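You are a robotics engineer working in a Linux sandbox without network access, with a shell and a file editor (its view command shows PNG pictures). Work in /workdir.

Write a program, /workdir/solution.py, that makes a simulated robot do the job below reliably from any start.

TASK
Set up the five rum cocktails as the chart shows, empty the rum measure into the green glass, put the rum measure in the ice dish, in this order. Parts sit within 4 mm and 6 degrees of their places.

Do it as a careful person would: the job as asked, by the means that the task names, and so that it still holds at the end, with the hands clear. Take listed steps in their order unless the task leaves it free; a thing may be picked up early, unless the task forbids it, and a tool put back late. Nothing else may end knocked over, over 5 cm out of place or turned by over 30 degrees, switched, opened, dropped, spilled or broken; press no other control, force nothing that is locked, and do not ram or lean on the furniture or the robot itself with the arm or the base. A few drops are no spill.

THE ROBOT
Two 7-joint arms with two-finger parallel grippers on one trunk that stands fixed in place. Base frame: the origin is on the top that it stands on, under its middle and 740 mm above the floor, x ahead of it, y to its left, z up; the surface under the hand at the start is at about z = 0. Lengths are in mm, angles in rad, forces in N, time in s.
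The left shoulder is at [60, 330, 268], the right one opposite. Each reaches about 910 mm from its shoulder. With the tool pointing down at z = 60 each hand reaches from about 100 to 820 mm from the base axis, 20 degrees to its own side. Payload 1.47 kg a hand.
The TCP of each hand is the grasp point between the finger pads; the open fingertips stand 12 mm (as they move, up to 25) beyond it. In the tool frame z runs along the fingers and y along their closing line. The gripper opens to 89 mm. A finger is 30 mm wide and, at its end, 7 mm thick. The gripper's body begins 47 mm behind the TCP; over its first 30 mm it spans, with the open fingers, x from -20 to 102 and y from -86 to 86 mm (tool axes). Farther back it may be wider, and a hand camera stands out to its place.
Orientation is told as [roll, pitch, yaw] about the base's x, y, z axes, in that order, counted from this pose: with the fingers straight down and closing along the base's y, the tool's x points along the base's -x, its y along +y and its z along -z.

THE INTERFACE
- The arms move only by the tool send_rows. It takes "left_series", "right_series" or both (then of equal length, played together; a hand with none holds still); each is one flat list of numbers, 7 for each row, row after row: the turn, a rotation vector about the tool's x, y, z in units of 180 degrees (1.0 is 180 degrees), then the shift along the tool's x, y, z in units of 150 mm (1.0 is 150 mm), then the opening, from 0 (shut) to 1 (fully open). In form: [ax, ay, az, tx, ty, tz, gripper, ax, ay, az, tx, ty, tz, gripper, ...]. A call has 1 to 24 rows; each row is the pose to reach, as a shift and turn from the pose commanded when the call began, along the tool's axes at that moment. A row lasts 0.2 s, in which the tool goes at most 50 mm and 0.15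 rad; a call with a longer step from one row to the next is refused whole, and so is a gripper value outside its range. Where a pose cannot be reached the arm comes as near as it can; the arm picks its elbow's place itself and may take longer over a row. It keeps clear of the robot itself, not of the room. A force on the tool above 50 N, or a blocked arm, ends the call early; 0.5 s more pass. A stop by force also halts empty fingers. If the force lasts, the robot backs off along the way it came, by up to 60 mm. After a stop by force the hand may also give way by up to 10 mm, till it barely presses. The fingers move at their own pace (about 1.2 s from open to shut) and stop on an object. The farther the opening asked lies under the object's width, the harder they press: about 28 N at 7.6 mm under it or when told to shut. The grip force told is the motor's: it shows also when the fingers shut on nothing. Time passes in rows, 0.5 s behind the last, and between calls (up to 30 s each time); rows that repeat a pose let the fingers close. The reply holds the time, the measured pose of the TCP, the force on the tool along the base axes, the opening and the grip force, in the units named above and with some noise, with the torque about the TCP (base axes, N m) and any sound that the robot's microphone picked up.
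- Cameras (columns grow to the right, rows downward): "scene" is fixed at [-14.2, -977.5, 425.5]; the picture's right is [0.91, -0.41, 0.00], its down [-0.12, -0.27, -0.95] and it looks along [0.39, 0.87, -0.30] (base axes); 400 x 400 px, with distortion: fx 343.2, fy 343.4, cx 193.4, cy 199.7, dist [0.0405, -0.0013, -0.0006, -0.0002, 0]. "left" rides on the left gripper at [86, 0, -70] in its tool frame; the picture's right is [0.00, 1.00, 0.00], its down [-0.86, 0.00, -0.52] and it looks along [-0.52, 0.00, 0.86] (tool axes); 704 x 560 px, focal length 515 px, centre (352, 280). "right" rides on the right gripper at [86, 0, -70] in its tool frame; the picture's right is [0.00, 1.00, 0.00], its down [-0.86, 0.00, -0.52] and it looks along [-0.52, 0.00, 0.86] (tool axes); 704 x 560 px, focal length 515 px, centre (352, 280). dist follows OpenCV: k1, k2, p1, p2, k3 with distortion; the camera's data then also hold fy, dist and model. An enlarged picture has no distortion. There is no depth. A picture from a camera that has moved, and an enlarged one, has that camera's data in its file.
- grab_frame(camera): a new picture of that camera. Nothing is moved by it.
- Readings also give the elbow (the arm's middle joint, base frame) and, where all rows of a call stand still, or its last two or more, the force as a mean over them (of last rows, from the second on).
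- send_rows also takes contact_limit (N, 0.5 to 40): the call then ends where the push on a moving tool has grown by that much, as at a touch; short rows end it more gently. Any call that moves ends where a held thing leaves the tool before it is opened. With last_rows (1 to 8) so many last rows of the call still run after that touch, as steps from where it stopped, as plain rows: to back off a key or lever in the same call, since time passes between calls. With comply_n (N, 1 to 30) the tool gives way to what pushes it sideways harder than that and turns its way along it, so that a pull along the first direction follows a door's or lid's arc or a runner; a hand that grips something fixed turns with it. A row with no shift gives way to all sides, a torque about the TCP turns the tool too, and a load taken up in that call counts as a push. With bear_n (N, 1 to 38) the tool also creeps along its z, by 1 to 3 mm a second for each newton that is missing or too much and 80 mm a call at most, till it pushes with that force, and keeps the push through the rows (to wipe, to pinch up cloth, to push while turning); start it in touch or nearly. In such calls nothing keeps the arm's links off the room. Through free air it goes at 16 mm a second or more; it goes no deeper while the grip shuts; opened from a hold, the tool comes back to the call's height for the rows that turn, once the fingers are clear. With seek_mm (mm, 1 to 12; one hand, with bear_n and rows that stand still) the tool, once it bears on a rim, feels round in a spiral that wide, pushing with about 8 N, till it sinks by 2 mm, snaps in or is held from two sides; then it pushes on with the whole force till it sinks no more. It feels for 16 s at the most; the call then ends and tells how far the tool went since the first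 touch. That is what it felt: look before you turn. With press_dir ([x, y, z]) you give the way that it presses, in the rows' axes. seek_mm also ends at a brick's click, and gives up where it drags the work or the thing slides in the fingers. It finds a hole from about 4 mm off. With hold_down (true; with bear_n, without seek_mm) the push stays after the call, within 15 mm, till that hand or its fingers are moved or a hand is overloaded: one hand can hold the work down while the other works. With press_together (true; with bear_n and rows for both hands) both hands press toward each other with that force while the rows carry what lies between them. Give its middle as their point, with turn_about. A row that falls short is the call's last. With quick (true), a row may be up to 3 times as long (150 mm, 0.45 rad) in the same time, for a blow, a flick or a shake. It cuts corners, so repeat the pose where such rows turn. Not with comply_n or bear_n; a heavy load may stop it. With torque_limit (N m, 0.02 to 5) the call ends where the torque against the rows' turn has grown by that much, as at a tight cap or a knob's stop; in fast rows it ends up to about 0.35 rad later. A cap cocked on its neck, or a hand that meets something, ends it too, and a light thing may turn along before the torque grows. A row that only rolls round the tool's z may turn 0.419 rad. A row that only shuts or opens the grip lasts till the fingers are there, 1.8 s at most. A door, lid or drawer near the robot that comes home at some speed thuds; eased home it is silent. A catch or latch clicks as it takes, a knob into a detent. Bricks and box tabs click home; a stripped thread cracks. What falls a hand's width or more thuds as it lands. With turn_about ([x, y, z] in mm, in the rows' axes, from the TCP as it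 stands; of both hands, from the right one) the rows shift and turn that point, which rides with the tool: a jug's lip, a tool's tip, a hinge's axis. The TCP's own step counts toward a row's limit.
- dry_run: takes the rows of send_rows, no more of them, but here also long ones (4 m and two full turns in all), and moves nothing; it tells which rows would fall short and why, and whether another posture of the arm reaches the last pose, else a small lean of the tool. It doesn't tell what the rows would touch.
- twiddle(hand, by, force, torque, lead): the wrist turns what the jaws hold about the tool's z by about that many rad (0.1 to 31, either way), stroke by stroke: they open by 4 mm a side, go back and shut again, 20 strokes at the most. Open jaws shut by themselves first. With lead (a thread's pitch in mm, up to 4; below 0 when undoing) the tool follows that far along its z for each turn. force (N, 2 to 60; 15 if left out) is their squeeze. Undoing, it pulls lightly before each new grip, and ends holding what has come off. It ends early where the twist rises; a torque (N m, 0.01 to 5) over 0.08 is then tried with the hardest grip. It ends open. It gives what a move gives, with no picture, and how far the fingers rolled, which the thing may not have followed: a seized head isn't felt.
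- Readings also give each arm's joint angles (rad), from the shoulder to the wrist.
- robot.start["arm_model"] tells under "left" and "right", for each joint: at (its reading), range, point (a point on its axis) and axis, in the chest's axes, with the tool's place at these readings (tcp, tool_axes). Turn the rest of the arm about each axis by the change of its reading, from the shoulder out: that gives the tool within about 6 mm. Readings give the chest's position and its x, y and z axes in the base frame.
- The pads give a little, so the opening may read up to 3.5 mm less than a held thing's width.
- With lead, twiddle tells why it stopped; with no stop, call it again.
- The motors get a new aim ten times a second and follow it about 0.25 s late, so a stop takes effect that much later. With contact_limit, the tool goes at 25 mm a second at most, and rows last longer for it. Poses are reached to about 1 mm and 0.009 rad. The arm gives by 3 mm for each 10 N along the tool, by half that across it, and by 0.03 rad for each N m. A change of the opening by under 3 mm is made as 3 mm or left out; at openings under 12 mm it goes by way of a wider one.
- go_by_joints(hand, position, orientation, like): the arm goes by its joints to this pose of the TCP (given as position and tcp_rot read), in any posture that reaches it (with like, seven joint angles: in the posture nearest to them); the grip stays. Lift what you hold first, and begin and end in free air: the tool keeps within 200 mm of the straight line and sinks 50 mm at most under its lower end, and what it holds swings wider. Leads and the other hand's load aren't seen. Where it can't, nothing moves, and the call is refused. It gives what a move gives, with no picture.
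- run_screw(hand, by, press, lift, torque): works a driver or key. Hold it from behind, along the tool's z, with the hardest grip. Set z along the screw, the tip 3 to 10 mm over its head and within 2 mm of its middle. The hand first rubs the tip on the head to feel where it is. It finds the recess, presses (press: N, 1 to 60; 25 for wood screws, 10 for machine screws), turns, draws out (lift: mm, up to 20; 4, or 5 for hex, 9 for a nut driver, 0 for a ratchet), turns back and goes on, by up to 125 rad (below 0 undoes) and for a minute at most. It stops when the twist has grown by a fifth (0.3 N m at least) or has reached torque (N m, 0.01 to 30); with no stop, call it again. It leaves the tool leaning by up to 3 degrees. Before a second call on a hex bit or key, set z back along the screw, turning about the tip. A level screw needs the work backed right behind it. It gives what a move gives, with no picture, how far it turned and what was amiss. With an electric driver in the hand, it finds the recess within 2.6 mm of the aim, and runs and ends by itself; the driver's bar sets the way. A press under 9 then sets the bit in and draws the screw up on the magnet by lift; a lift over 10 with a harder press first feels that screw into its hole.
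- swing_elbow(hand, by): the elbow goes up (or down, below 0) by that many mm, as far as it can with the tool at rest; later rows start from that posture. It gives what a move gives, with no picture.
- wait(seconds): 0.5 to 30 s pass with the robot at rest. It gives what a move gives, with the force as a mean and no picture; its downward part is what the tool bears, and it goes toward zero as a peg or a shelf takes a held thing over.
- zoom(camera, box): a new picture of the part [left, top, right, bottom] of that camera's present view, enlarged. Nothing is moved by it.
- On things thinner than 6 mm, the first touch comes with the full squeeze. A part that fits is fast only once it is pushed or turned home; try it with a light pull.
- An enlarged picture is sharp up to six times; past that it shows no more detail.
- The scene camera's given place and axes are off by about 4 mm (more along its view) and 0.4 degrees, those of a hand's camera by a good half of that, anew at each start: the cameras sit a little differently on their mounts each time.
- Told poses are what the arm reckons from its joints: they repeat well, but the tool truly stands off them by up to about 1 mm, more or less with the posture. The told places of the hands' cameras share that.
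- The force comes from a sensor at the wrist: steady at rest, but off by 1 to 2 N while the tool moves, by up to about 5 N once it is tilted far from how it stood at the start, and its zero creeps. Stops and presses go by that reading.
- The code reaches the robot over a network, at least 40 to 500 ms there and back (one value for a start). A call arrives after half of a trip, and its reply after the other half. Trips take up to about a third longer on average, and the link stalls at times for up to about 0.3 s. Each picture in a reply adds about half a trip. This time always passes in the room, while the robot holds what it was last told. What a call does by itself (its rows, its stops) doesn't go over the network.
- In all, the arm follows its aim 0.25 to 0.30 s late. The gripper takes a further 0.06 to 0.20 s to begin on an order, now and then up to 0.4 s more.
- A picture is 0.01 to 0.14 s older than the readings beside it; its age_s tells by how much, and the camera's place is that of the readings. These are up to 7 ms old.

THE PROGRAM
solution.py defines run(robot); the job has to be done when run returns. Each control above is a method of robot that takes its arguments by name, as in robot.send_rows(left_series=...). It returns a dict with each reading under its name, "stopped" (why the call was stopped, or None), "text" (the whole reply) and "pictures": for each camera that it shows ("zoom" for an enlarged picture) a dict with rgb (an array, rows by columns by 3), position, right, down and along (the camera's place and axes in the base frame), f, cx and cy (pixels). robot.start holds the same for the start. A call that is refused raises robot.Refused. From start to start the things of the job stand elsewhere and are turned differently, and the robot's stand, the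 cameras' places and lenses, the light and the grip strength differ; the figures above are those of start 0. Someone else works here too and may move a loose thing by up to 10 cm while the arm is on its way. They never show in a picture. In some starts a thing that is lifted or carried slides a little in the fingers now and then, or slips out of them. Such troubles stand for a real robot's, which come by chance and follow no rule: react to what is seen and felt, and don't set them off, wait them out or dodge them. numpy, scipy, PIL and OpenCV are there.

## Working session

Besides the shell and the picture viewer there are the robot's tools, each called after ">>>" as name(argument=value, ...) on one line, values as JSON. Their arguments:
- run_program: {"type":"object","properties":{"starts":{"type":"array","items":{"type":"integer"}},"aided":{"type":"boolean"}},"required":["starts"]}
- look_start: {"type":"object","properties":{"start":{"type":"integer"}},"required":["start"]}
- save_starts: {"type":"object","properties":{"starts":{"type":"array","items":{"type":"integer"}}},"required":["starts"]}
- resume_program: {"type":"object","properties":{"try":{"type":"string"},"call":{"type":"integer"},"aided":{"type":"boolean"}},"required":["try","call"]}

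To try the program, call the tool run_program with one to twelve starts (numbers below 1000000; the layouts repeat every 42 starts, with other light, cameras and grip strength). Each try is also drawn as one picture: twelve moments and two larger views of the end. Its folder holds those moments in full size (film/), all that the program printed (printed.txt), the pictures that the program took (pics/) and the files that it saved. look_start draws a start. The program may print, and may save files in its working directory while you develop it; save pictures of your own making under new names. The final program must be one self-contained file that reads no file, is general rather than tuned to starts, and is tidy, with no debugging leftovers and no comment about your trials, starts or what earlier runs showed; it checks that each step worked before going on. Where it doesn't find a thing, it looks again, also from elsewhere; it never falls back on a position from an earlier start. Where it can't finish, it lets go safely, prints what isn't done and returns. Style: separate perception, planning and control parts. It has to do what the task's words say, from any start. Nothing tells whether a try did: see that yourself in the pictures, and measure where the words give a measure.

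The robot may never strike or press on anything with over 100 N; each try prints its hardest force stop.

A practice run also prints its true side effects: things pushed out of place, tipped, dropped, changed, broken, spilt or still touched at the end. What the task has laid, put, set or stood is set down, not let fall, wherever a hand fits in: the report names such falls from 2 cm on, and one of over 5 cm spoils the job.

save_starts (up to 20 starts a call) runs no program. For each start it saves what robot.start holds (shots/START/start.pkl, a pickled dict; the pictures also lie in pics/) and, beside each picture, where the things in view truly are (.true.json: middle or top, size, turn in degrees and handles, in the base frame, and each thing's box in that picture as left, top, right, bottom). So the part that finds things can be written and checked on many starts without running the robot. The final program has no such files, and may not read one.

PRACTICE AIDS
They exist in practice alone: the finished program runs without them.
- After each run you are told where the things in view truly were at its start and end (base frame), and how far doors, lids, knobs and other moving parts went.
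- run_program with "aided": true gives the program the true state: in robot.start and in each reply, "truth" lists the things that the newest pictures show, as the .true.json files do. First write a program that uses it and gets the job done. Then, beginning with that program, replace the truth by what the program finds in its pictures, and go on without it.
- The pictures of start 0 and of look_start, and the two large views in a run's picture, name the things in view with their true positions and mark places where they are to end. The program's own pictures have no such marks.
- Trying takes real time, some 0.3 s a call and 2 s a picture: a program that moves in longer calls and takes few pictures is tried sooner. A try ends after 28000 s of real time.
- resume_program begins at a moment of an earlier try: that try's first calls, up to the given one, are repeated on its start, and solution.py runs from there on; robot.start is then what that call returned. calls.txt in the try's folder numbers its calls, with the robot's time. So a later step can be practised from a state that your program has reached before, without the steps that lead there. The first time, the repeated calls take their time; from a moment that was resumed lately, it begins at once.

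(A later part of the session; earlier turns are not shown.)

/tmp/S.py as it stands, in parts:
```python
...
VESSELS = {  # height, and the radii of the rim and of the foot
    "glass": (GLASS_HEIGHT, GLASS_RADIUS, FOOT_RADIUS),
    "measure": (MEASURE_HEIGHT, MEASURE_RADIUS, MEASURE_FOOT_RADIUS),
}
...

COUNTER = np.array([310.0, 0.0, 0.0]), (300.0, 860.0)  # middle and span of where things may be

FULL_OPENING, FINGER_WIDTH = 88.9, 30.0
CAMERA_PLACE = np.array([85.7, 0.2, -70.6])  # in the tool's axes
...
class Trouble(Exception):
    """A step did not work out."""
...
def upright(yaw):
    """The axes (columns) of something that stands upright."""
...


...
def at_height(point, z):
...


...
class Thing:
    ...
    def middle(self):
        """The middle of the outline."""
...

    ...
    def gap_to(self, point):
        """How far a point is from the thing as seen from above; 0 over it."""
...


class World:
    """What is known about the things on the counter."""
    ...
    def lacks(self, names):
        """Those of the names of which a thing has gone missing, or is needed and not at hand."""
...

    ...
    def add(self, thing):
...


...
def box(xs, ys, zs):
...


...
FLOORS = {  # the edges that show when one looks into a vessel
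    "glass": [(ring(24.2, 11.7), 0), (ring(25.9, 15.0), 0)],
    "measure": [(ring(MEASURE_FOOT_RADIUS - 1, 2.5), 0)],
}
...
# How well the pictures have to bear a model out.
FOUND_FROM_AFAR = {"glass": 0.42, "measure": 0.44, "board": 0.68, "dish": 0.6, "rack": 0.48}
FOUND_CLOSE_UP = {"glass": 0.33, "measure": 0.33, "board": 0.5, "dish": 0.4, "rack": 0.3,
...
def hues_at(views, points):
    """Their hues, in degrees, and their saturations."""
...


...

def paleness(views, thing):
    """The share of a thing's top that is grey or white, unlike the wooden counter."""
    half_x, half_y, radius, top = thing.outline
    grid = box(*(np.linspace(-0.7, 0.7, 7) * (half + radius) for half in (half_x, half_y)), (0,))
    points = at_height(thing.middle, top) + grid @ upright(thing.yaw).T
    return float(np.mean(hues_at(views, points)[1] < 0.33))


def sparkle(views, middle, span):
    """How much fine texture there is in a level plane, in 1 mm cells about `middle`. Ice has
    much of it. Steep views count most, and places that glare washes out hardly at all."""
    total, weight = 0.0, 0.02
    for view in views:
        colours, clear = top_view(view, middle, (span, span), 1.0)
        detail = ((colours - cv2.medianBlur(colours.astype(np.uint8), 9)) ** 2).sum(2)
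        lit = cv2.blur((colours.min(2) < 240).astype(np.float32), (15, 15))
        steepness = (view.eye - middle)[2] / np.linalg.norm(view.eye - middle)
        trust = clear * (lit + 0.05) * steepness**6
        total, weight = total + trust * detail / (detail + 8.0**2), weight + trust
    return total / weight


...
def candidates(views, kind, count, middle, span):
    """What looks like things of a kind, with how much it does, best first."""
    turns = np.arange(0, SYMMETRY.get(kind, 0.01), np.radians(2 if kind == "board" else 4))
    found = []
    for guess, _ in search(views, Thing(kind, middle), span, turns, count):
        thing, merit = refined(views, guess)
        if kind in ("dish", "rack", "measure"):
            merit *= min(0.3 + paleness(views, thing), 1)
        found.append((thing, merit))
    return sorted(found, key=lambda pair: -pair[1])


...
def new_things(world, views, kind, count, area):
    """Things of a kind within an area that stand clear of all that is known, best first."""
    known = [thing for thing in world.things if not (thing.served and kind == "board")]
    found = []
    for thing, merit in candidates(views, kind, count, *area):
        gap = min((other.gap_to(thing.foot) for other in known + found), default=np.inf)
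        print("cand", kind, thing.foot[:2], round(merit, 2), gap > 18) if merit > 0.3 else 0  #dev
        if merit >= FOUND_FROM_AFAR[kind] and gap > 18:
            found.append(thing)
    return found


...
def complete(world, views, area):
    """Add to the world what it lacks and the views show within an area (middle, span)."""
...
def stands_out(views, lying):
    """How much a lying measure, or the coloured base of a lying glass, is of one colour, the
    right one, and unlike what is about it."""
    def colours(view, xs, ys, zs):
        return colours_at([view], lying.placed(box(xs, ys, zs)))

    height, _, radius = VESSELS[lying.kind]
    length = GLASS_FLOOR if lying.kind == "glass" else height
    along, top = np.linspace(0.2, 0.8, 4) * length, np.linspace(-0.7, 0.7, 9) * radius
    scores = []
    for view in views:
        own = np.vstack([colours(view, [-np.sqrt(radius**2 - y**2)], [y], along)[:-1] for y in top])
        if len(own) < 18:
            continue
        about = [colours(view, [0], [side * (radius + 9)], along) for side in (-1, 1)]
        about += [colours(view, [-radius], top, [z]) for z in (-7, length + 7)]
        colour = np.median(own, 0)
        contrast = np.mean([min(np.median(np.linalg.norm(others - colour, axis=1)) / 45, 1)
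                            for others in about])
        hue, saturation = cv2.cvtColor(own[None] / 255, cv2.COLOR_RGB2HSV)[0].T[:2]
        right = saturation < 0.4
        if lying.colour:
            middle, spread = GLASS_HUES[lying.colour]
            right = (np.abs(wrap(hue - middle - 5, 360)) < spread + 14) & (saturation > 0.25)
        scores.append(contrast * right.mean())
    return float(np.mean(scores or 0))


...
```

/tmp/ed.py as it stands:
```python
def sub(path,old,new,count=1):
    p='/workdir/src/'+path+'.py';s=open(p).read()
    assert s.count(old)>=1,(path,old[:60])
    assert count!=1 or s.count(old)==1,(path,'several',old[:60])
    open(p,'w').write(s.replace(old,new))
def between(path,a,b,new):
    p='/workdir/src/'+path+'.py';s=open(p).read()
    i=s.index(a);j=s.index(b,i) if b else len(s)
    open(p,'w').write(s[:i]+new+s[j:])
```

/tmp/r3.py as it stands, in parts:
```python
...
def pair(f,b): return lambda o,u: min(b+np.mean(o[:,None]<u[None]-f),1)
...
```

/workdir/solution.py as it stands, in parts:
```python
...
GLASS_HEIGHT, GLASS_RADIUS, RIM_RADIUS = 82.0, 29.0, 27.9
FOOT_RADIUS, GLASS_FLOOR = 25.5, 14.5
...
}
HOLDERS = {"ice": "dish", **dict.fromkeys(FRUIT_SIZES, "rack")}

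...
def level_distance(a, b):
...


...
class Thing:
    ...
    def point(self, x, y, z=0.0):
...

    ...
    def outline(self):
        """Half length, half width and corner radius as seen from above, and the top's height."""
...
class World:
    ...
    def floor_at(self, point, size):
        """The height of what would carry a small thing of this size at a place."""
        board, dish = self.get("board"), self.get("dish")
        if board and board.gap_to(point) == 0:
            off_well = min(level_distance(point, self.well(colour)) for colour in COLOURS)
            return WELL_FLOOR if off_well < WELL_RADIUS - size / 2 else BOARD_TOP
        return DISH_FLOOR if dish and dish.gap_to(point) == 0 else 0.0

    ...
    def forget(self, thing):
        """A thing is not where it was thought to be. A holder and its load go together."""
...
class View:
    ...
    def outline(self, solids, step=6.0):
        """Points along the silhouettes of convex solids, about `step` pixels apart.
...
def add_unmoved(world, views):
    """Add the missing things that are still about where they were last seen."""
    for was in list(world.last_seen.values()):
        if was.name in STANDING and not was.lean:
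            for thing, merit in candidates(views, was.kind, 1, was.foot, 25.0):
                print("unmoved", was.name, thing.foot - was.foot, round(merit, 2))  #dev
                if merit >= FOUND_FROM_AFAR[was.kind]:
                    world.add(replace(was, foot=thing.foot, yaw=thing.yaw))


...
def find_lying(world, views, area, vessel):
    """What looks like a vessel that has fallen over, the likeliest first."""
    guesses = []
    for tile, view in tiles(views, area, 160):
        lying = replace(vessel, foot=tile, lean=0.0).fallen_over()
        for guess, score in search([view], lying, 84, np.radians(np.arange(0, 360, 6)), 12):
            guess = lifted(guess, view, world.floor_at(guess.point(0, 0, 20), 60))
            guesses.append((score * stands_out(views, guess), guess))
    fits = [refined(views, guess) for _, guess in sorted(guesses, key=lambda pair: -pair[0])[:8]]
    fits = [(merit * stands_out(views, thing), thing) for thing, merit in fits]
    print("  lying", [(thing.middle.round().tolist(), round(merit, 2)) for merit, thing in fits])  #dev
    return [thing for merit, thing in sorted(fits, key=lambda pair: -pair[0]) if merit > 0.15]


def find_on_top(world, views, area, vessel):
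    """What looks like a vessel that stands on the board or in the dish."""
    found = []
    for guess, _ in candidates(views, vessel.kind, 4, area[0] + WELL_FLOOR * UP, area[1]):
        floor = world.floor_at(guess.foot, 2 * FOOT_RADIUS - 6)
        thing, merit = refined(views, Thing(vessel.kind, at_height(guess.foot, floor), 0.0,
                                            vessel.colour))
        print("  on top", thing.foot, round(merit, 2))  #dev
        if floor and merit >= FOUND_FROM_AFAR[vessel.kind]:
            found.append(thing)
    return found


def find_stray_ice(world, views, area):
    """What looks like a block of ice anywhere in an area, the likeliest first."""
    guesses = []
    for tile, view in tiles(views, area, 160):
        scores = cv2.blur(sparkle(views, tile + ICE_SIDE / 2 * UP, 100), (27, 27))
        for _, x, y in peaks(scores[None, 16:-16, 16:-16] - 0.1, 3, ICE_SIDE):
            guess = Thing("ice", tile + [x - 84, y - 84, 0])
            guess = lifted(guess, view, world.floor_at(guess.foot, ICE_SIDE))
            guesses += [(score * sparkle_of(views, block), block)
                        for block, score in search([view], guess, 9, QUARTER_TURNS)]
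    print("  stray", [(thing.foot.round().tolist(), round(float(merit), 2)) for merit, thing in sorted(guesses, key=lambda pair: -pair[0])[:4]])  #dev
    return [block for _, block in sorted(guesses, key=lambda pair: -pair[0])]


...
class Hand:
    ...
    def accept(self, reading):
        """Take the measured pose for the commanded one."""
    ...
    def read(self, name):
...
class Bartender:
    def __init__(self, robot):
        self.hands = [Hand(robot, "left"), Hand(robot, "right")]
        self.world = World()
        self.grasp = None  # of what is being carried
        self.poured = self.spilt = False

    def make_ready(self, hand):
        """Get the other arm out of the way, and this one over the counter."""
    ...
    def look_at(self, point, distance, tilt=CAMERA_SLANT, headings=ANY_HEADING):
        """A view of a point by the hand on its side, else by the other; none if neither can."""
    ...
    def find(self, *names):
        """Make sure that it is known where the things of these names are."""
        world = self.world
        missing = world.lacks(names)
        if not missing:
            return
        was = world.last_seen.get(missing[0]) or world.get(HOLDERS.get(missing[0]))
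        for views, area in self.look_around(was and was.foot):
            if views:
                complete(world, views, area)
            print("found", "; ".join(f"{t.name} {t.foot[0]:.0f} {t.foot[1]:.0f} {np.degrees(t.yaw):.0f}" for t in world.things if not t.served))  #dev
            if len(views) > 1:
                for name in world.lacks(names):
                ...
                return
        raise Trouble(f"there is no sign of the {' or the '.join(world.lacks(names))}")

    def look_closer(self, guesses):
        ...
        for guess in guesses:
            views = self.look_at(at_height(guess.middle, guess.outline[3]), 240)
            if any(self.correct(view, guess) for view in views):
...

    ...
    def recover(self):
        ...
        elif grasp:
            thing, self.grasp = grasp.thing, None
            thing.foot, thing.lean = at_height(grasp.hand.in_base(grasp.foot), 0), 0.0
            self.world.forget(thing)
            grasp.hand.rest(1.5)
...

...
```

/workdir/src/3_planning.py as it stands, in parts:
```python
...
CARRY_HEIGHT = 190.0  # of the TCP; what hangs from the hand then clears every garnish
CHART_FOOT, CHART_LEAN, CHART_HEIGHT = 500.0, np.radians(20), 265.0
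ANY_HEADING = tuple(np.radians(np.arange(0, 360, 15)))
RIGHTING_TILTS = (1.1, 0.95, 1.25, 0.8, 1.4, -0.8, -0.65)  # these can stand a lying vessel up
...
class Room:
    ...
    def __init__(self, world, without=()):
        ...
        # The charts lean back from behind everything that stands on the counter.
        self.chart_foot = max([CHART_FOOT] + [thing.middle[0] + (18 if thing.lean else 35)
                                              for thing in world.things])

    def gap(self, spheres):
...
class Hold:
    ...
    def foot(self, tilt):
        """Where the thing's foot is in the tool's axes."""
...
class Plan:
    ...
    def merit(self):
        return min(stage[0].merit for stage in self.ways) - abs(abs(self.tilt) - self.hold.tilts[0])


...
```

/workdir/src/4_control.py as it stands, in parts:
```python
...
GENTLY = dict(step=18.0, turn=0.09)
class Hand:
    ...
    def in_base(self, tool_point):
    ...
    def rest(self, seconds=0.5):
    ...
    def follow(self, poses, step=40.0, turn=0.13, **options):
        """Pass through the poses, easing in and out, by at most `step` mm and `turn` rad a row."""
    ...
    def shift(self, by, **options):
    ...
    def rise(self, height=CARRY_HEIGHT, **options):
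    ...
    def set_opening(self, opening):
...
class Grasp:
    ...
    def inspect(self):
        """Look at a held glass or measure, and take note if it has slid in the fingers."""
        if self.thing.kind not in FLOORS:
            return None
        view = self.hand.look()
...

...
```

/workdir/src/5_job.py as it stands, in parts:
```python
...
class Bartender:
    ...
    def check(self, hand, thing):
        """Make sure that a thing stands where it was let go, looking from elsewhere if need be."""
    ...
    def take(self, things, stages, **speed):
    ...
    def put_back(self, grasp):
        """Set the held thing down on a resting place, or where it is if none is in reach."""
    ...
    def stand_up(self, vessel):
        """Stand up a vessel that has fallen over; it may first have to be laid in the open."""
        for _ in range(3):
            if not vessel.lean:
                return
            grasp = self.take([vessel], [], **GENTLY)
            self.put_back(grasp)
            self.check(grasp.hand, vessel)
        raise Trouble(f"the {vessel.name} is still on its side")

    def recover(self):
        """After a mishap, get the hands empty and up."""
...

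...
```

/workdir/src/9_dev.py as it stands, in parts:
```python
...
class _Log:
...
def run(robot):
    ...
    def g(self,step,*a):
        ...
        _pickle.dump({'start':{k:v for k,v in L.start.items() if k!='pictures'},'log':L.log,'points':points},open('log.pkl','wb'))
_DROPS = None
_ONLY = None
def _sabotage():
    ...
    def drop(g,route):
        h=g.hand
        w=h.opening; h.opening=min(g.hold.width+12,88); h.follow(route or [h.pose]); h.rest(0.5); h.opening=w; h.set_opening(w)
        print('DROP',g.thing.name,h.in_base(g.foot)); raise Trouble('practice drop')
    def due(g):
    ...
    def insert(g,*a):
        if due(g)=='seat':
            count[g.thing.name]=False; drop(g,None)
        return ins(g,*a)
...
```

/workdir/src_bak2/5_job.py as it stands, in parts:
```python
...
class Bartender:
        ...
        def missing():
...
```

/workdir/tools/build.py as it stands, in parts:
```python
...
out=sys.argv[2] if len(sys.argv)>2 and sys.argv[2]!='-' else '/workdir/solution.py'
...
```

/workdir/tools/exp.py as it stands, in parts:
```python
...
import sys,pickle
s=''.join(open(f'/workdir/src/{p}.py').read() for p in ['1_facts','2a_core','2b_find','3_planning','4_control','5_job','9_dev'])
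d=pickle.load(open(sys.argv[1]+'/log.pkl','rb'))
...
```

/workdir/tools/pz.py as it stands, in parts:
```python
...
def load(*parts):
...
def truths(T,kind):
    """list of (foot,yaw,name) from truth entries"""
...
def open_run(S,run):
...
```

```bash
cd /workdir && cat > /tmp/m3.py <<'EOF'
import sys;sys.path.insert(0,'/tmp')
from ed import *
sub('3_planning','CHART_FOOT, CHART_LEAN, CHART_HEIGHT = 500.0, np.radians(20), 265.0\n','')
sub('1_facts','''# middle and span of where things may be
''','''# middle and span of where things may be
CHART_FOOT, CHART_LEAN, CHART_HEIGHT = 500.0, np.radians(20), 265.0  # the charts stand behind this
''')
between('2b_find','def paleness','def sparkle(','''def paleness(views, thing):
    """The share of a thing's top that is greyer or whiter than the wooden counter about it."""
    def saturations(halves, z):
        grid = box(*(np.linspace(-half, half, 9) for half in halves), (0,))
        points = at_height(thing.middle, z) + grid @ upright(thing.yaw).T
        return hues_at(views, points[[z > 0 or thing.gap_to(point) > 10 for point in points]])[1]

    *halves, radius, top = thing.outline
    halves = np.add(halves, radius)
    return float(np.mean(saturations(0.7 * halves, top)[:, None] < saturations(halves + 14, 0) - 0.15))


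''')
sub('2b_find','''    return float(np.mean(saturations(0.7 * halves, top)[:, None] < saturations(halves + 14, 0) - 0.15))
''','''    own, about = saturations(0.7 * halves, top), saturations(halves + 14, 0)
    return float(np.mean(own[:, None] < about - 0.15))
''')
sub('2b_find','min(0.3 + paleness(views, thing), 1)','min(0.2 + paleness(views, thing), 1)')
sub('2b_find','"dish": 0.6, "rack": 0.48}','"dish": 0.53, "rack": 0.5}')
sub('2b_find','''        if merit >= FOUND_FROM_AFAR[kind] and gap > 18:
''','''        on_chart = kind not in VESSELS and thing.foot[0] > CHART_FOOT
        if merit >= FOUND_FROM_AFAR[kind] and gap > 18 and not on_chart:
''')
sub('2b_find','right = saturation < 0.4','right = saturation < 0.45')
sub('3_planning','''        self.chart_foot = max([CHART_FOOT] + [thing.middle[0] + (18 if thing.lean else 35)
                                              for thing in world.things])''','''        self.chart_foot = max([CHART_FOOT] + [
            thing.middle[0] + (18 + 25 * abs(np.cos(thing.yaw)) if thing.lean else 35)
            for thing in world.things])''')
sub('3_planning','''        return min(stage[0].merit for stage in self.ways) - abs(abs(self.tilt) - self.hold.tilts[0])''',
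'''        detour = self.thing.lean != 0 and self.tilt not in RIGHTING_TILTS
        cost = abs(abs(self.tilt) - self.hold.tilts[0]) + detour
        return min(stage[0].merit for stage in self.ways) - cost''')
sub('4_control','''        if self.thing.kind not in FLOORS:
            return None''','''        if self.thing.kind not in FLOORS or self.tilt < -1.0:  # no view into its mouth
            return None''')
between('5_job','        for _ in range(3):\n            if not vessel.lean','    def recover(self','''        for _ in range(3):
            if vessel.lean:
                grasp = self.take([vessel], [], **GENTLY)
                self.put_back(grasp)
                self.check(grasp.hand, vessel)
        if vessel.lean:
            raise Trouble(f"the {vessel.name} is still on its side")

''')
sub('9_dev','''h.follow(route or [h.pose]); h.rest(0.5); h.opening=w; h.set_opening(w)
        print('DROP',g.thing.name,h.in_base(g.foot));''','''h.follow(route or [h.pose]*1); h.set_opening(h.opening); h.rest(0.5); h.rise(); h.set_opening(w)
        print('DROP',g.thing.name,h.in_base(g.foot));''')
sub('9_dev',"count[g.thing.name]=False; drop(g,None)","count[g.thing.name]=False; g.hand.shift(np.array([*rng[0].normal(0,6,2),rng[0].uniform(0,25)])); drop(g,None)")
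EOF
python3 /tmp/m3.py && cat > /tmp/r4.py <<'EOF'
import sys;sys.path.insert(0,'/workdir/tools')
from pz import *
from multiprocessing import Pool
S=load('1_facts','2a_core','2b_find');S.print=lambda *a:0
def job(run):
    F=open_run(S,run);N=[n for n in F if F[n]['width']>88 and F[n]['where'][-2]=='look_at'][:8];V=[F[n]['view']() for n in N]
    T=[t for n in N for t in F[n]['truth']];w=S.World();S.complete(w,V,S.COUNTER)
    bad=[]
    for t in w.things:
        tt=[x for x in truths(T,t.kind) if t.kind!='glass' or x[2].startswith(t.colour)]
        e=min([np.hypot(*(x[0]-t.foot)[:2]) for x in tt],default=-1)
        if e>6: bad.append((t.name,round(e)))
    return run[-11:],w.lacks(S.NEEDED),len(w.things),bad
if __name__=='__main__':
    runs=[r for r in sorted(glob.glob('/workdir/runs/0[23]*_*')) if r.split('/')[-1][:3] in sys.argv[1:] and glob.glob(r+'/log.pkl')]
    with Pool(2) as P: R=P.map(job,runs)
    print(len(R),[r for r in R if r[1] or r[2]!=17 or r[3]])
EOF
time python3 /tmp/r4.py 025 026 027 030 032
```

```text
34 [('/025_start6', [], 17, [('ice', 31)]), ('/025_start9', [], 17, [('ice', 7)]), ('/027_start6', [], 17, [('ice', 29)]), ('/027_start9', [], 17, [('ice', 7)]), ('030_start18', [], 17, [('ice', 7)]), ('030_start22', ['yellow glass', 'red glass'], 15, [])]
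real	6m53.444s
user	11m18.427s
sys	0m51.428s
```

```bash
cd /workdir && grep -m14 "cand glass\|colours\|found" runs/030_start22/log.txt | cut -c1-260; grep "ice" runs/027_start6/log.txt | head -24 | cut -c1-200
```

```text
[29] cand glass [507.2   14.63] 0.87 True
[29] cand glass [ 423.99 -236.23] 0.87 True
[29] cand glass [436.02 106.12] 0.87 True
[29] cand glass [451.37 -68.7 ] 0.84 True
[29] cand glass [487.5  341.56] 0.83 True
[29] colours ['green', 'blue', 'orange', 'yellow', 'red'] [[0, 0, 27, 0, 2], [18, 0, 0, 3, 0], [0, 0, 0, 0, 2], [0, 0, 0, 2, 0], [0, 22, 0, 0, 0]]
[29] found board 271 28 267; dish 190 487 84; rack 259 -277 93; orange glass 507 15 0; green glass 424 -236 0; blue glass 488 342 0; measure 385 465 0; ice 164 520 84; ice 217 455 90; ice 224 514 72; orange 327 -274 93; lemon 293 -276 93; lime 259 -277 93; pin
[65] cand glass [487.78 340.58] 0.89 False
[65] cand glass [451.23 -68.7 ] 0.89 True
[65] cand glass [435.54 105.94] 0.89 True
[65] cand glass [ 423.69 -236.29] 0.88 False
[65] cand glass [506.26  14.76] 0.83 False
[65] colours ['yellow', 'red'] [[34, 0], [0, 38]]
[65] found board 271 28 267; dish 190 487 84; rack 259 -277 93; orange glass 507 15 0; green glass 424 -236 0; blue glass 488 342 0; measure 385 465 0; ice 164 520 84; ice 217 455 90; ice 224 514 72; orange 327 -274 93; lemon 293 -276 93; lime 259 -277 93; pin
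[30]   ice peaks [0.46, 0.42, 0.2, 0.15]
[30] found board 256 320 265; dish 142 682 49; rack 250 -39 97; orange glass 386 297 0; green glass 395 163 0; blue glass 404 540 0; red glass 440 416 0; yellow glass 417 10 0; measure 491 558 0; ice 
[184] == add_ice green
[191]   loc ice [ 0.73  1.26 -0.02] -2.6 s0.57 m0.56 v1.00
[193]   loc ice [ 0.35 -0.12  0.02] -0.6 s0.53 m0.50 v1.00
[211] == add_ice blue
[218]   loc ice [ 5.04 10.39  0.03] 12.1 s0.17 m0.52 v1.00
[220]   loc ice [9.1  3.86 0.21] 15.4 s0.30 m0.53 v1.00
[222] Trouble: the fingers do not get hold of the ice.
[229]   ice peaks [0.52, 0.48, 0.09, 0.06]
[229] found board 256 321 -95; rack 250 -39 97; measure 491 558 0; orange 317 -31 97; lemon 284 -35 97; lime 250 -39 97; pineapple 216 -43 97; lime 182 -47 97; dish 141 684 49; ice 183 687 55; ice 99 
[235]   loc ice [ 0.54 -0.08  0.12] -1.7 s0.50 m0.57 v1.00
[237]   loc ice [ 0.37 -0.53 -0.49] 0.8 s0.53 m0.54 v1.00
[255] == add_ice orange
[262]   loc ice [ 0.37 -0.08  0.12] -1.7 s0.52 m0.56 v1.00
[264]   loc ice [0.52 0.12 0.24] -0.8 s0.58 m0.42 v1.00
```

```bash
cd /workdir && python3 tools/build.py dev && sed -i 's/^_DROPS = None/_DROPS = {"glass":0.2,"ice":0.4,"measure":0.6,"seed":1}/' solution.py
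cat > tools/sum.py <<'EOF'
"""sum.py RUNPREFIX: compact account of troubles and oddities"""
import sys,glob,re
for r in sorted(glob.glob(f'/workdir/runs/{sys.argv[1]}*')):
    L=open(r+'/log.txt').read().splitlines();step='';out=[]
    for l in L:
        m=re.match(r'\[(\d+)\] +(.*)',l)
        if not m:
            if l.startswith('EXC'): out.append(l[:300])
            continue
        n,t=m.groups()
        if t.startswith('=='): step=t[3:]
        if re.match('Trouble|DROP|SLID|BUMP|TURN|missed|no touch|touched|REFUSED|park ref|out of sight|SOUND .*(crack|break)|All done|Not done',t):
            e=f"{n}({step[-11:]}) {t.replace('Trouble: ','T:')[:48]}"
            if not out or out[-1].split(') ',1)[-1]!=e.split(') ',1)[-1]: out.append(e)
    print(r.split('/')[-1],'; '.join(out)[:int(sys.argv[2]) if len(sys.argv)>2 else 1200])
EOF
```

```text
(no output)
```

>>> run_program(starts=[24,30,31,32,34,35], aided=true)

```text
start 24: the program ran to its end; ended at 862 s after 465 calls; force stops 0; side effects: none; picture: runs/033_start24/film.png
truly, at the start (base frame, mm): tasting board middle [197.0, 17.0, 11.0], turned -87.0 degrees; green glass middle [451.0, -120.0, 41.0], turned 95.0 degrees; ice block middle [234.0, 362.0, 20.0], turned -34.0 degrees; lime wheel middle [295.0, -353.0, 27.0], turned -86.0 degrees; blue glass middle [446.0, 219.0, 41.0], turned -120.0 degrees; ice block middle [289.0, 337.0, 20.0], turned -27.0 degrees; lime wheel middle [227.0, -357.0, 27.0], turned -86.0 degrees; orange glass middle [419.0, -1.0, 41.0], turned -171.0 degrees; ice block middle [260.0, 417.0, 20.0], turned -20.0 degrees; orange wheel middle [363.0, -348.0, 33.0], turned -86.0 degrees; yellow glass middle [403.0, -226.0, 41.0], turned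 84.0 degrees; pineapple wedge middle [261.0, -355.0, 27.0], turned -86.0 degrees; red glass middle [350.0, 97.0, 41.0], turned -79.0 degrees; lemon wheel middle [329.0, -350.0, 30.0], turned -86.0 degrees; rum measure middle [354.0, 245.0, 28.0], turned -9.0 degrees; dish top [274.0, 377.0, 4.0], turned -25.0 degrees
truly, at the end (base frame, mm): tasting board middle [197.0, 17.0, 11.0], turned -87.0 degrees; green glass middle [198.0, 200.0, 54.0], turned 136.0 degrees; ice block middle [209.0, 19.0, 43.0], turned -127.0 degrees; lime wheel middle [213.0, 178.0, 92.0], turned 123.0 degrees; blue glass middle [203.0, 109.0, 54.0], turned -105.0 degrees; lime wheel middle [218.0, 86.0, 92.0], turned -57.0 degrees; orange glass middle [209.0, 18.0, 54.0], turned -159.0 degrees; ice block middle [202.0, 108.0, 43.0], turned -61.0 degrees; orange wheel middle [223.0, -5.0, 92.0], turned 123.0 degrees; yellow glass middle [215.0, -74.0, 54.0], turned 129.0 degrees; pineapple wedge middle [231.0, -97.0, 93.0], turned -56.0 degrees; red glass middle [221.0, -166.0, 54.0], turned -109.0 degrees; lemon wheel middle [235.0, -188.0, 92.0], turned 124.0 degrees; rum measure middle [275.0, 376.0, 32.0], turned 7.0 degrees; dish top [274.0, 377.0, 4.0], turned -25.0 degrees
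[465] All done.

start 30: the program ran to its end; ended at 6329 s after 3296 calls; force stops 0; side effects: none; picture: runs/033_start30/film.png
truly, at the start (base frame, mm): tasting board middle [224.0, 100.0, 11.0], turned 90.0 degrees; green glass middle [350.0, -73.0, 41.0], turned 80.0 degrees; lime wheel middle [402.0, -215.0, 27.0], turned -94.0 degrees; blue glass middle [488.0, 293.0, 41.0], turned 16.0 degrees; ice block middle [158.0, 464.0, 20.0], turned -166.0 degrees; lime wheel middle [334.0, -210.0, 27.0], turned -94.0 degrees; orange glass middle [415.0, 60.0, 41.0], turned -155.0 degrees; ice block middle [232.0, 422.0, 20.0], turned -159.0 degrees; orange wheel middle [470.0, -220.0, 33.0], turned -94.0 degrees; yellow glass middle [473.0, -67.0, 41.0], turned 61.0 degrees; pineapple wedge middle [368.0, -212.0, 27.0], turned -94.0 degrees; red glass middle [352.0, 317.0, 41.0], turned 43.0 degrees; lemon wheel middle [436.0, -217.0, 30.0], turned -94.0 degrees; rum measure middle [423.0, 463.0, 28.0], turned -116.0 degrees; dish top [195.0, 443.0, 4.0], turned -164.0 degrees; leaflet middle [637.0, -39.0, 133.0], turned -87.0 degrees
truly, at the end (base frame, mm): tasting board middle [224.0, 100.0, 11.0], turned 90.0 degrees; green glass middle [213.0, -85.0, 54.0], turned 95.0 degrees; ice block middle [272.0, 278.0, 38.0], turned 134.0 degrees; lime wheel middle [402.0, -215.0, 27.0], turned -94.0 degrees; blue glass middle [212.0, 8.0, 54.0], turned 92.0 degrees; ice block middle [158.0, 464.0, 20.0], turned -166.0 degrees; lime wheel middle [334.0, -210.0, 27.0], turned -94.0 degrees; orange glass middle [212.0, 100.0, 54.0], turned -124.0 degrees; ice block middle [232.0, 422.0, 20.0], turned -159.0 degrees; orange wheel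 middle [470.0, -220.0, 33.0], turned -94.0 degrees; yellow glass middle [212.0, 191.0, 54.0], turned 1.0 degrees; pineapple wedge middle [368.0, -212.0, 27.0], turned -94.0 degrees; red glass middle [211.0, 284.0, 54.0], turned 87.0 degrees; lemon wheel middle [436.0, -217.0, 30.0], turned -94.0 degrees; rum measure middle [423.0, 463.0, 28.0], turned -116.0 degrees; dish top [195.0, 443.0, 4.0], turned -164.0 degrees
[212] Trouble: practice drop.
[301] Trouble: there is no sign of the ice.
[389] Trouble: there is no sign of the ice.
[3296] Not done: put ice into the green glass; put ice into the blue glass; put ice into the orange glass; put the lime on the green glass; put the lime on the blue glass; put the orange on the orange

start 31: the program ran to its end; ended at 957 s after 603 calls; force stops 0; side effects: none; picture: runs/033_start31/film.png
truly, at the start (base frame, mm): tasting board middle [184.0, -36.0, 11.0], turned 90.0 degrees; green glass middle [400.0, -236.0, 41.0], turned 38.0 degrees; ice block middle [223.0, 334.0, 20.0], turned 29.0 degrees; lime wheel middle [316.0, -443.0, 27.0], turned -124.0 degrees; blue glass middle [426.0, 72.0, 41.0], turned -130.0 degrees; ice block middle [270.0, 371.0, 20.0], turned 36.0 degrees; lime wheel middle [259.0, -405.0, 27.0], turned -124.0 degrees; orange glass middle [475.0, -66.0, 41.0], turned -98.0 degrees; ice block middle [186.0, 381.0, 20.0], turned 43.0 degrees; orange wheel middle [372.0, -481.0, 33.0], turned -124.0 degrees; yellow glass middle [478.0, -354.0, 41.0], turned 70.0 degrees; pineapple wedge middle [287.0, -424.0, 27.0], turned -124.0 degrees; red glass middle [307.0, -32.0, 41.0], turned 19.0 degrees; lemon wheel middle [344.0, -462.0, 30.0], turned -124.0 degrees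; rum measure middle [300.0, 64.0, 28.0], turned 165.0 degrees; dish top [228.0, 376.0, 4.0], turned 38.0 degrees
truly, at the end (base frame, mm): tasting board middle [184.0, -36.0, 11.0], turned 90.0 degrees; green glass middle [173.0, -220.0, 54.0], turned 73.0 degrees; ice block middle [173.0, -128.0, 43.0], turned -154.0 degrees; lime wheel middle [160.0, -197.0, 92.0], turned -60.0 degrees; blue glass middle [173.0, -130.0, 54.0], turned -175.0 degrees; lime wheel middle [160.0, -106.0, 92.0], turned -60.0 degrees; orange glass middle [172.0, -36.0, 54.0], turned -38.0 degrees; ice block middle [172.0, -35.0, 43.0], turned -39.0 degrees; orange wheel middle [158.0, -13.0, 92.0], turned -60.0 degrees; yellow glass middle [171.0, 55.0, 54.0], turned -80.0 degrees; pineapple wedge middle [157.0, 79.0, 93.0], turned -60.0 degrees; red glass middle [170.0, 148.0, 54.0], turned 48.0 degrees; lemon wheel middle [157.0, 171.0, 92.0], turned 120.0 degrees; rum measure middle [228.0, 375.0, 32.0], turned 121.0 degrees; dish top [228.0, 376.0, 4.0], turned 38.0 degrees; garnish rack middle [316.0, -443.0, 9.0], turned -124.0 degrees
[51] Trouble: practice drop.
[116] STOP stopped in row 5 (left hand): the held thing left the tool; the commanded pose is now the measured one
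[116] Trouble: stopped in row 5 (left hand): the held thing left the tool; the commanded pose is now the measured one.
[603] All done.

start 32: the program ran to its end; ended at 1204 s after 600 calls; force stops 0; side effects: none; picture: runs/033_start32/film.png
truly, at the start (base frame, mm): tasting board middle [225.0, -43.0, 11.0], turned -93.0 degrees; green glass middle [380.0, -128.0, 41.0], turned -106.0 degrees; ice block middle [246.0, 394.0, 20.0], turned -108.0 degrees; lime wheel middle [313.0, -354.0, 27.0], turned -95.0 degrees; blue glass middle [426.0, 184.0, 41.0], turned 87.0 degrees; ice block middle [236.0, 335.0, 20.0], turned -101.0 degrees; lime wheel middle [245.0, -348.0, 27.0], turned -95.0 degrees; orange glass middle [402.0, -31.0, 41.0], turned 13.0 degrees; ice block middle [305.0, 385.0, 20.0], turned -94.0 degrees; orange wheel middle [381.0, -361.0, 33.0], turned -95.0 degrees; yellow glass middle [353.0, -462.0, 41.0], turned 102.0 degrees; pineapple wedge middle [279.0, -351.0, 27.0], turned -95.0 degrees; red glass middle [386.0, 99.0, 41.0], turned 74.0 degrees; lemon wheel middle [347.0, -358.0, 30.0], turned -95.0 degrees; rum measure middle [457.0, 307.0, 28.0], turned -118.0 degrees; dish top [271.0, 360.0, 4.0], turned -99.0 degrees
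truly, at the end (base frame, mm): tasting board middle [225.0, -43.0, 11.0], turned -93.0 degrees; green glass middle [247.0, 140.0, 54.0], turned -61.0 degrees; ice block middle [242.0, 48.0, 43.0], turned -158.0 degrees; lime wheel middle [259.0, 116.0, 92.0], turned 116.0 degrees; blue glass middle [242.0, 49.0, 54.0], turned 87.0 degrees; ice block middle [236.0, -42.0, 43.0], turned -135.0 degrees; lime wheel middle [255.0, 25.0, 92.0], turned -63.0 degrees; orange glass middle [236.0, -43.0, 54.0], turned 65.0 degrees; orange wheel middle [248.0, -67.0, 92.0], turned 117.0 degrees; yellow glass middle [231.0, -135.0, 54.0], turned 178.0 degrees; pineapple wedge middle [243.0, -159.0, 93.0], turned 117.0 degrees; red glass middle [226.0, -227.0, 54.0], turned 15.0 degrees; lemon wheel middle [238.0, -252.0, 92.0], turned -63.0 degrees; rum measure middle [272.0, 360.0, 32.0], turned 17.0 degrees; dish top [271.0, 360.0, 4.0], turned -99.0 degrees
[111] Trouble: practice drop.
[299] Trouble: practice drop.
[600] All done.

start 34: the program ran to its end; ended at 993 s after 612 calls; force stops 0; side effects: none; picture: runs/033_start34/film.png
truly, at the start (base frame, mm): tasting board middle [292.0, -97.0, 11.0], turned 79.0 degrees; green glass middle [465.0, -157.0, 41.0], turned -127.0 degrees; ice block middle [311.0, 375.0, 20.0], turned -27.0 degrees; lime wheel middle [325.0, -458.0, 27.0], turned -102.0 degrees; blue glass middle [465.0, 85.0, 41.0], turned 161.0 degrees; ice block middle [369.0, 357.0, 20.0], turned -20.0 degrees; lime wheel middle [258.0, -443.0, 27.0], turned -102.0 degrees; orange glass middle [447.0, 221.0, 41.0], turned -143.0 degrees; ice block middle [330.0, 433.0, 20.0], turned -13.0 degrees; orange wheel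 middle [391.0, -472.0, 33.0], turned -102.0 degrees; yellow glass middle [499.0, -348.0, 41.0], turned 118.0 degrees; pineapple wedge middle [291.0, -451.0, 27.0], turned -102.0 degrees; red glass middle [472.0, -28.0, 41.0], turned 1.0 degrees; lemon wheel middle [358.0, -465.0, 30.0], turned -102.0 degrees; dish top [349.0, 395.0, 4.0], turned -18.0 degrees; recipe chart middle [644.0, 122.0, 133.0], turned -92.0 degrees
truly, at the end (base frame, mm): tasting board middle [292.0, -97.0, 11.0], turned 79.0 degrees; green glass middle [245.0, -276.0, 54.0], turned -127.0 degrees; ice block middle [281.0, -96.0, 43.0], turned -51.0 degrees; lime wheel middle [236.0, -251.0, 92.0], turned 109.0 degrees; blue glass middle [263.0, -186.0, 54.0], turned 51.0 degrees; lime wheel middle [254.0, -160.0, 92.0], turned 109.0 degrees; orange glass middle [280.0, -95.0, 54.0], turned -90.0 degrees; ice block middle [261.0, -186.0, 43.0], turned -79.0 degrees; orange wheel middle [272.0, -69.0, 92.0], turned 110.0 degrees; yellow glass middle [297.0, -4.0, 54.0], turned -47.0 degrees; pineapple wedge middle [289.0, 23.0, 93.0], turned 109.0 degrees; red glass middle [314.0, 86.0, 54.0], turned -74.0 degrees; lemon wheel middle [306.0, 112.0, 92.0], turned 109.0 degrees; rum measure middle [350.0, 395.0, 32.0], turned 126.0 degrees; dish top [349.0, 395.0, 4.0], turned -18.0 degrees; garnish rack middle [325.0, -458.0, 9.0], turned -102.0 degrees
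[77] Trouble: practice drop.
[98] Trouble: neither hand can do it with the blue glass where it is.
[98] Trouble: neither hand can do it with the blue glass where it is.
[612] All done.

start 35: the program ran to its end; ended at 544 s after 345 calls; force stops 0; side effects: none; picture: runs/033_start35/film.png
truly, at the start (base frame, mm): tasting board middle [261.0, -65.0, 11.0], turned -84.0 degrees; green glass middle [407.0, -182.0, 41.0], turned 161.0 degrees; lime wheel middle [371.0, -401.0, 27.0], turned -107.0 degrees; blue glass middle [477.0, 101.0, 41.0], turned -3.0 degrees; lime wheel middle [306.0, -381.0, 27.0], turned -107.0 degrees; orange glass middle [502.0, -160.0, 41.0], turned 167.0 degrees; orange wheel middle [436.0, -421.0, 33.0], turned -107.0 degrees; yellow glass middle [483.0, -292.0, 41.0], turned -7.0 degrees; pineapple wedge middle [338.0, -391.0, 27.0], turned -107.0 degrees; red glass middle [438.0, 17.0, 41.0], turned -100.0 degrees; lemon wheel middle [403.0, -411.0, 30.0], turned -107.0 degrees; rum measure middle [452.0, 334.0, 28.0], turned -154.0 degrees; recipe chart middle [654.0, 189.0, 133.0], turned -93.0 degrees
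truly, at the end (base frame, mm): tasting board middle [261.0, -65.0, 11.0], turned -84.0 degrees; green glass middle [253.0, 119.0, 54.0], turned -169.0 degrees; lime wheel middle [371.0, -401.0, 27.0], turned -107.0 degrees; blue glass middle [264.0, 27.0, 54.0], turned 13.0 degrees; lime wheel middle [306.0, -381.0, 27.0], turned -107.0 degrees; orange glass middle [274.0, -63.0, 54.0], turned 77.0 degrees; orange wheel middle [436.0, -421.0, 33.0], turned -107.0 degrees; yellow glass middle [285.0, -154.0, 58.0], turned -100.0 degrees; pineapple wedge middle [338.0, -391.0, 27.0], turned -107.0 degrees; red glass middle [293.0, -247.0, 54.0], turned -130.0 degrees; lemon wheel middle [403.0, -411.0, 30.0], turned -107.0 degrees; rum measure middle [452.0, 334.0, 28.0], turned -154.0 degrees
[143] Trouble: practice drop.
[156] Trouble: the yellow glass is not where it was.
[171] Trouble: the yellow glass is not where it was.
[345] Not done: put the yellow glass on the board; put ice into the green glass; put ice into the blue glass; put ice into the orange glass; put the lime on the green glass; put the lime on the blue g
```

```bash
cd /workdir && python3 tools/sum.py 033; python3 tools/judge.py runs/033*
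```

```text
033_start24 242(_ice orange) out of sight dish; 465(stand_clear) All done.
033_start30 174(e_glass red) out of sight board; 212(d_ice green) DROP ice [249.72 225.67 142.  ]; 212(d_ice green) T:practice drop.; 301(d_ice green) T:there is no sign of the ice.; 3296(stand_clear) Not done: put ice into the green glass; put ice 
033_start31 51(glass green) DROP green glass [ 211.42 -225.17  128.6 ]; 51(glass green) T:practice drop.; 116(glass green) T:stopped in row 5 (left hand): the held thing l; 182(glass green) out of sight board; 431(rnish green) missed [0. 0. 0.] [ 0.47 -0.07 24.8 ]; 518(nish yellow) missed [0. 0. 0.] [-0.14  0.65 24.  ]; 586(add_rum) out of sight dish; 603(stand_clear) All done.
033_start32 111(lass orange) DROP orange glass [320.12 -36.79 129.1 ]; 111(lass orange) T:practice drop.; 299(d_ice green) DROP ice [307.84 301.2  140.6 ]; 299(d_ice green) T:practice drop.; 378(_ice orange) TURN 12.35921307586558; 515(nish yellow) missed [0. 0. 0.] [ 0.49 -0.16 23.87]; 583(add_rum) out of sight dish; 600(stand_clear) All done.
033_start34 77(_glass blue) DROP blue glass [329.55 -94.86 129.1 ]; 77(_glass blue) T:practice drop.; 98(_glass blue) T:neither hand can do it with the blue glass whe; 117(lass orange) DROP orange glass [335.22  10.43 128.5 ]; 117(lass orange) T:practice drop.; 596(add_rum) out of sight dish; 612(stand_clear) All done.
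033_start35 143(lass yellow) DROP yellow glass [ 275.8  -159.16  128.4 ]; 143(lass yellow) T:practice drop.; 156(lass yellow) T:the yellow glass is not where it was.; 345(stand_clear) Not done: put the yellow glass on the board; put
033_start24    1/1.4/43   1/1.4/43   0/1.0/43  0/1.1  0/0.1  0/1.0  1/1.0  1/1.4
033_start30  - - - - - - - -
033_start31   -1/1.0/43   1/2.0/43   1/1.0/43  0/1.1  0/0.8  0/0.9  0/0.3  0/1.1
033_start32    1/1.0/43   0/1.0/43  -2/1.0/43 -1/0.7  0/0.7  0/0.7  0/0.7  0/0.7
033_start34    1/1.4/43  -3/2.0/43   0/1.4/43  0/1.0  0/0.0  1/1.0  0/1.4  0/1.0
033_start35  - - - - - - - -
```

```bash
cd /workdir && sed -n '/DROP ice/,/301\] Trouble/p' runs/033_start30/log.txt | grep -v "found\|cand\|unmoved" | cut -c1-250; echo; sed -n '/DROP yellow/,/200\]/p' runs/033_start35/log.txt | grep -v "found\|cand" | cut -c1-200 | head -30
```

```text
[212] DROP ice [249.72 225.67 142.  ]
[212] Trouble: practice drop.
[223]   stray [([277.0, 282.0, 0.0], 0.14), ([114.0, 444.0, 0.0], 0.14), ([258.0, 408.0, 4.0], 0.06), ([163.0, 382.0, 4.0], 0.06)]
[229]   loc ice [ 1.55 -3.6   0.06] -5.6 s0.09 m0.05 v1.00
[257]   stray [([614.0, 389.0, 0.0], 0.21), ([621.0, 570.0, 0.0], 0.19), ([667.0, 528.0, 0.0], 0.18), ([608.0, 234.0, 0.0], 0.17)]
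[262]   loc ice [-0.14 -2.5  -0.01] 36.8 s0.09 m0.04 v1.00
[296]   stray [([613.0, 559.0, 0.0], 0.17), ([613.0, 559.0, 0.0], 0.17), ([611.0, 468.0, 0.0], 0.16), ([665.0, 605.0, 0.0], 0.16)]
[301]   loc ice [ 2.68  0.35 -0.01] 5.8 s0.08 m0.05 v1.00
[301] Trouble: there is no sign of the ice.

[143] DROP yellow glass [ 275.8  -159.16  128.4 ]
[143] Trouble: practice drop.
[148] unmoved yellow glass [17.89  9.32  0.  ] 0.49
[152] plan left 0.0 2.43
[156]   loc yellow glass [-2.37  5.91  0.02] 0.0 s0.31 m0.53 v1.00
[156] Trouble: the yellow glass is not where it was.
[163] unmoved yellow glass [-1.34 -0.78  0.  ] 0.44
[167] plan left 0.0 2.43
[171]   loc yellow glass [-0.61  6.64  0.09] 0.0 s0.31 m0.53 v1.00
[171] Trouble: the yellow glass is not where it was.
[178] unmoved yellow glass [ 0.73 -0.15  0.  ] 0.44
[182] plan left 0.0 2.43
[186]   loc yellow glass [-1.39  6.81 -0.11] 0.0 s0.31 m0.52 v1.00
[186] Trouble: the yellow glass is not where it was.
[193] unmoved yellow glass [-0.44  0.2   0.  ] 0.45
[197] plan left 0.0 2.43
[201]   loc yellow glass [-0.84  6.48 -0.03] 0.0 s0.31 m0.53 v1.00
[201] Trouble: the yellow glass is not where it was.
[208] unmoved yellow glass [-0.14 -0.07  0.  ] 0.45
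[212] plan left 0.0 2.43
[216]   loc yellow glass [-1.03  6.3  -0.03] 0.0 s0.33 m0.51 v1.00
[218]   loc yellow glass [-0.7   3.22 -0.15] 0.0 s0.26 m0.53 v1.00
[218] Trouble: the yellow glass is not where it was.
[218] == place_glass red
[226] unmoved yellow glass [ 1.19 -6.6   0.  ] 0.44
[230] plan left 0.0 2.36
[234]   loc red glass [ 0.   -0.39  0.72] 0.0 s0.83 m0.35 v1.00
[236]   loc red glass [ 0.05 -0.1   0.63] 0.0 s0.82 m0.48 v1.00
[245]   held [ 0.85  0.   -0.49] -0.0 s0.49
[246]   loc board [-0.16 -1.08  0.24] -0.1 s0.82 m0.00 v0.31
```

```bash
cd /workdir && cat > /tmp/m4.py <<'EOF'
import sys;sys.path.insert(0,'/tmp')
from ed import *
sub('1_facts','if board and board.gap_to(point) == 0:','if board and board.gap_to(point) < size / 3:')
sub('2b_find','''                if merit >= FOUND_FROM_AFAR[was.kind]:
''','''                level = abs(world.floor_at(thing.foot, VESSEL_SIZE) - thing.foot[2]) < 5
                if merit >= FOUND_FROM_AFAR[was.kind] and level:
''')
sub('2b_find','world.floor_at(guess.foot, 2 * FOOT_RADIUS - 6)','world.floor_at(guess.foot, VESSEL_SIZE)')
sub('2b_find','world.floor_at(guess.point(0, 0, 20), 60)','world.floor_at(guess.point(0, 0, 20), GLASS_HEIGHT)')
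sub('1_facts','HOLDERS = {','VESSEL_SIZE = 45.0  # about that of either\nHOLDERS = {')
sub('2b_find','''    return [block for _, block in sorted(guesses, key=lambda pair: -pair[0])]''',
'''    return [block for _, block in sorted(guesses, key=lambda pair: -pair[0])
            if block.foot[0] < CHART_FOOT + 50]''')
sub('2b_find','world.floor_at(guess.point(0, 0, 20), GLASS_HEIGHT)','world.floor_at(guess.point(0, 0, 20), 60)')
sub('5_job','self.look_at(at_height(guess.middle, guess.outline[3]), 240)','self.look_at(at_height(guess.middle, max(guess.outline[3], 60)), 245)')
sub('5_job','''        if not missing:
            return
''','''        if not missing:
            return
        if self.vain_searches >= 3:
            raise Trouble(f"the search for the {missing[0]} is given up")
''')
sub('5_job','''        raise Trouble(f"there is no sign''','''        self.vain_searches += 1
        raise Trouble(f"there is no sign''')
sub('5_job','''        self.poured = self.spilt = False
''','''        self.poured = self.spilt = False
        self.vain_searches = 0
''')
sub('5_job','''            thing, self.grasp = grasp.thing, None
            thing.foot, thing.lean = at_height(grasp.hand.in_base(grasp.foot), 0), 0.0
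''','''            thing, foot, self.grasp = grasp.thing, grasp.hand.in_base(grasp.foot), None
            thing.foot, thing.lean = at_height(foot, self.world.floor_at(foot, VESSEL_SIZE)), 0.0
''')
EOF
python3 /tmp/m4.py; grep -n "== " runs/033_start35/log.txt | head -5; grep -n "== add_ice" runs/033_start30/log.txt | head -1
cat > /tmp/res.sh <<'EOF'
# res.sh RUN CALL DROPS ONLY
cd /workdir && python3 tools/build.py dev - runs/$1 $2 && sed -i "s/^_DROPS = None/_DROPS = $3/; s/^_ONLY = None/_ONLY = $4/" solution.py
EOF
cat >> src/9_dev.py <<'EOF'
_LOST = None
if _LOST:
    _thaw0=_thaw
    def _thaw(b,res):
        _thaw0(b,res); w=b.world
        t=min((t for t in w.things if t.name==_LOST[0] and not t.served),key=lambda t:level_distance(t.foot,_LOST[2]))
        t.foot=at_height(_LOST[1],w.floor_at(at_height(_LOST[1],0),45)); w.forget(t)
        for h in b.hands: h.accept(h.robot.start); h.parked=False
EOF
grep "loc ice" runs/033_start30/log.txt | head -2; grep "found" runs/033_start30/log.txt | sed -n '1,2p' | grep -o "ice [-0-9 ]*"
```

```text
1:[0] == place_glass green
30:[60] == place_glass blue
40:[89] == place_glass orange
50:[117] == place_glass yellow
85:[218] == place_glass red
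72:[185] == add_ice green
[199]   loc ice [-1.94 -0.25 -0.17] -4.0 s0.56 m0.56 v1.00
[201]   loc ice [-0.97 -0.19 -0.42] 0.3 s0.54 m0.43 v1.00
ice 158 462 10
ice 233 420 16
ice 217 478 10
ice 159 465 10
ice 234 422 16
```

```bash
cd /workdir && sh /tmp/res.sh 033_start35 117 '{"x":0}' '["place_glass"]' && sed -i 's/^_LOST = None/_LOST = ("yellow glass",(275.8,-159.2),(483,-292))/' solution.py && cp solution.py /tmp/s35.py; sh /tmp/res.sh 033_start30 185 '{"x":0}' '["add_ice"]' && sed -i 's/^_LOST = None/_LOST = ("ice",(249.7,225.7),(217,478))/' solution.py && cp solution.py /tmp/s30.py; cp /tmp/s35.py solution.py
```

```text
(no output)
```

>>> resume_program(try="033_start35", call=143, aided=true)

```text
start 35: the program ran to its end; ended at 542 s after 209 calls; force stops 0; side effects: none; picture: runs/034_start35/film.png
truly, at the start (base frame, mm): tasting board middle [261.0, -65.0, 11.0], turned -84.0 degrees; green glass middle [407.0, -182.0, 41.0], turned 161.0 degrees; lime wheel middle [371.0, -401.0, 27.0], turned -107.0 degrees; blue glass middle [477.0, 101.0, 41.0], turned -3.0 degrees; lime wheel middle [306.0, -381.0, 27.0], turned -107.0 degrees; orange glass middle [502.0, -160.0, 41.0], turned 167.0 degrees; orange wheel middle [436.0, -421.0, 33.0], turned -107.0 degrees; yellow glass middle [483.0, -292.0, 41.0], turned -7.0 degrees; pineapple wedge middle [338.0, -391.0, 27.0], turned -107.0 degrees; red glass middle [438.0, 17.0, 41.0], turned -100.0 degrees; lemon wheel middle [403.0, -411.0, 30.0], turned -107.0 degrees; rum measure middle [452.0, 334.0, 28.0], turned -154.0 degrees; recipe chart middle [654.0, 189.0, 133.0], turned -93.0 degrees
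truly, at the end (base frame, mm): tasting board middle [261.0, -65.0, 11.0], turned -84.0 degrees; green glass middle [253.0, 119.0, 54.0], turned -169.0 degrees; lime wheel middle [371.0, -401.0, 27.0], turned -107.0 degrees; blue glass middle [264.0, 27.0, 54.0], turned 13.0 degrees; lime wheel middle [306.0, -381.0, 27.0], turned -107.0 degrees; orange glass middle [274.0, -63.0, 54.0], turned 77.0 degrees; orange wheel middle [436.0, -421.0, 33.0], turned -107.0 degrees; yellow glass middle [285.0, -154.0, 58.0], turned -100.0 degrees; pineapple wedge middle [338.0, -391.0, 27.0], turned -107.0 degrees; red glass middle [293.0, -247.0, 54.0], turned -130.0 degrees; lemon wheel middle [403.0, -411.0, 30.0], turned -107.0 degrees; rum measure middle [452.0, 334.0, 28.0], turned -154.0 degrees; garnish rack middle [371.0, -401.0, 9.0], turned -107.0 degrees; leaflet middle [661.0, -314.0, 133.0], turned -91.0 degrees
[129] Trouble: the yellow glass is not where it was.
[144] Trouble: the yellow glass is not where it was.
[159] Trouble: the yellow glass is not where it was.
[326] Not done: put the yellow glass on the board; put ice into the green glass; put ice into the blue glass; put ice into the orange glass; put the lime on the green glass; put the lime on the blue g
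```

```bash
cd /workdir && cp /tmp/s30.py solution.py; head -30 runs/034_start35/log.txt | grep -v "found\|cand" | cut -c1-150
```

```text
[117] == place_glass yellow
[121] unmoved yellow glass [17.75 10.25  0.  ] 0.46
[125] plan left 0.0 2.46
[129]   loc yellow glass [ 0.6  -3.82  0.09] 0.0 s0.22 m0.51 v1.00
[129] Trouble: the yellow glass is not where it was.
[136] unmoved yellow glass [ 0.28 -0.12  0.  ] 0.56
[140] plan left 0.0 2.46
[144]   loc yellow glass [ 0.05 -4.08  0.33] 0.0 s0.20 m0.52 v1.00
[144] Trouble: the yellow glass is not where it was.
[151] unmoved yellow glass [-0.06  0.34  0.  ] 0.57
[155] plan left 0.0 2.46
[159]   loc yellow glass [-0.87 -6.35  0.72] 0.0 s0.21 m0.50 v1.00
[159] Trouble: the yellow glass is not where it was.
[166] unmoved yellow glass [-0.06 -0.06  0.  ] 0.54
[170] plan left 0.0 2.46
[174]   loc yellow glass [-0.44 -5.55  0.47] 0.0 s0.21 m0.51 v1.00
[174] Trouble: the yellow glass is not where it was.
[181] unmoved yellow glass [-0.01 -0.26  0.  ] 0.56
[185] plan left 0.0 2.46
[189]   loc yellow glass [-0.74 -5.12  0.51] 0.0 s0.20 m0.49 v1.00
[189] Trouble: the yellow glass is not where it was.
[196] unmoved yellow glass [-0.06 -0.04  0.  ] 0.54
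[200] plan left 0.0 2.46
[204]   loc yellow glass [ 0.17 -4.15 -0.05] 0.0 s0.22 m0.51 v1.00
```

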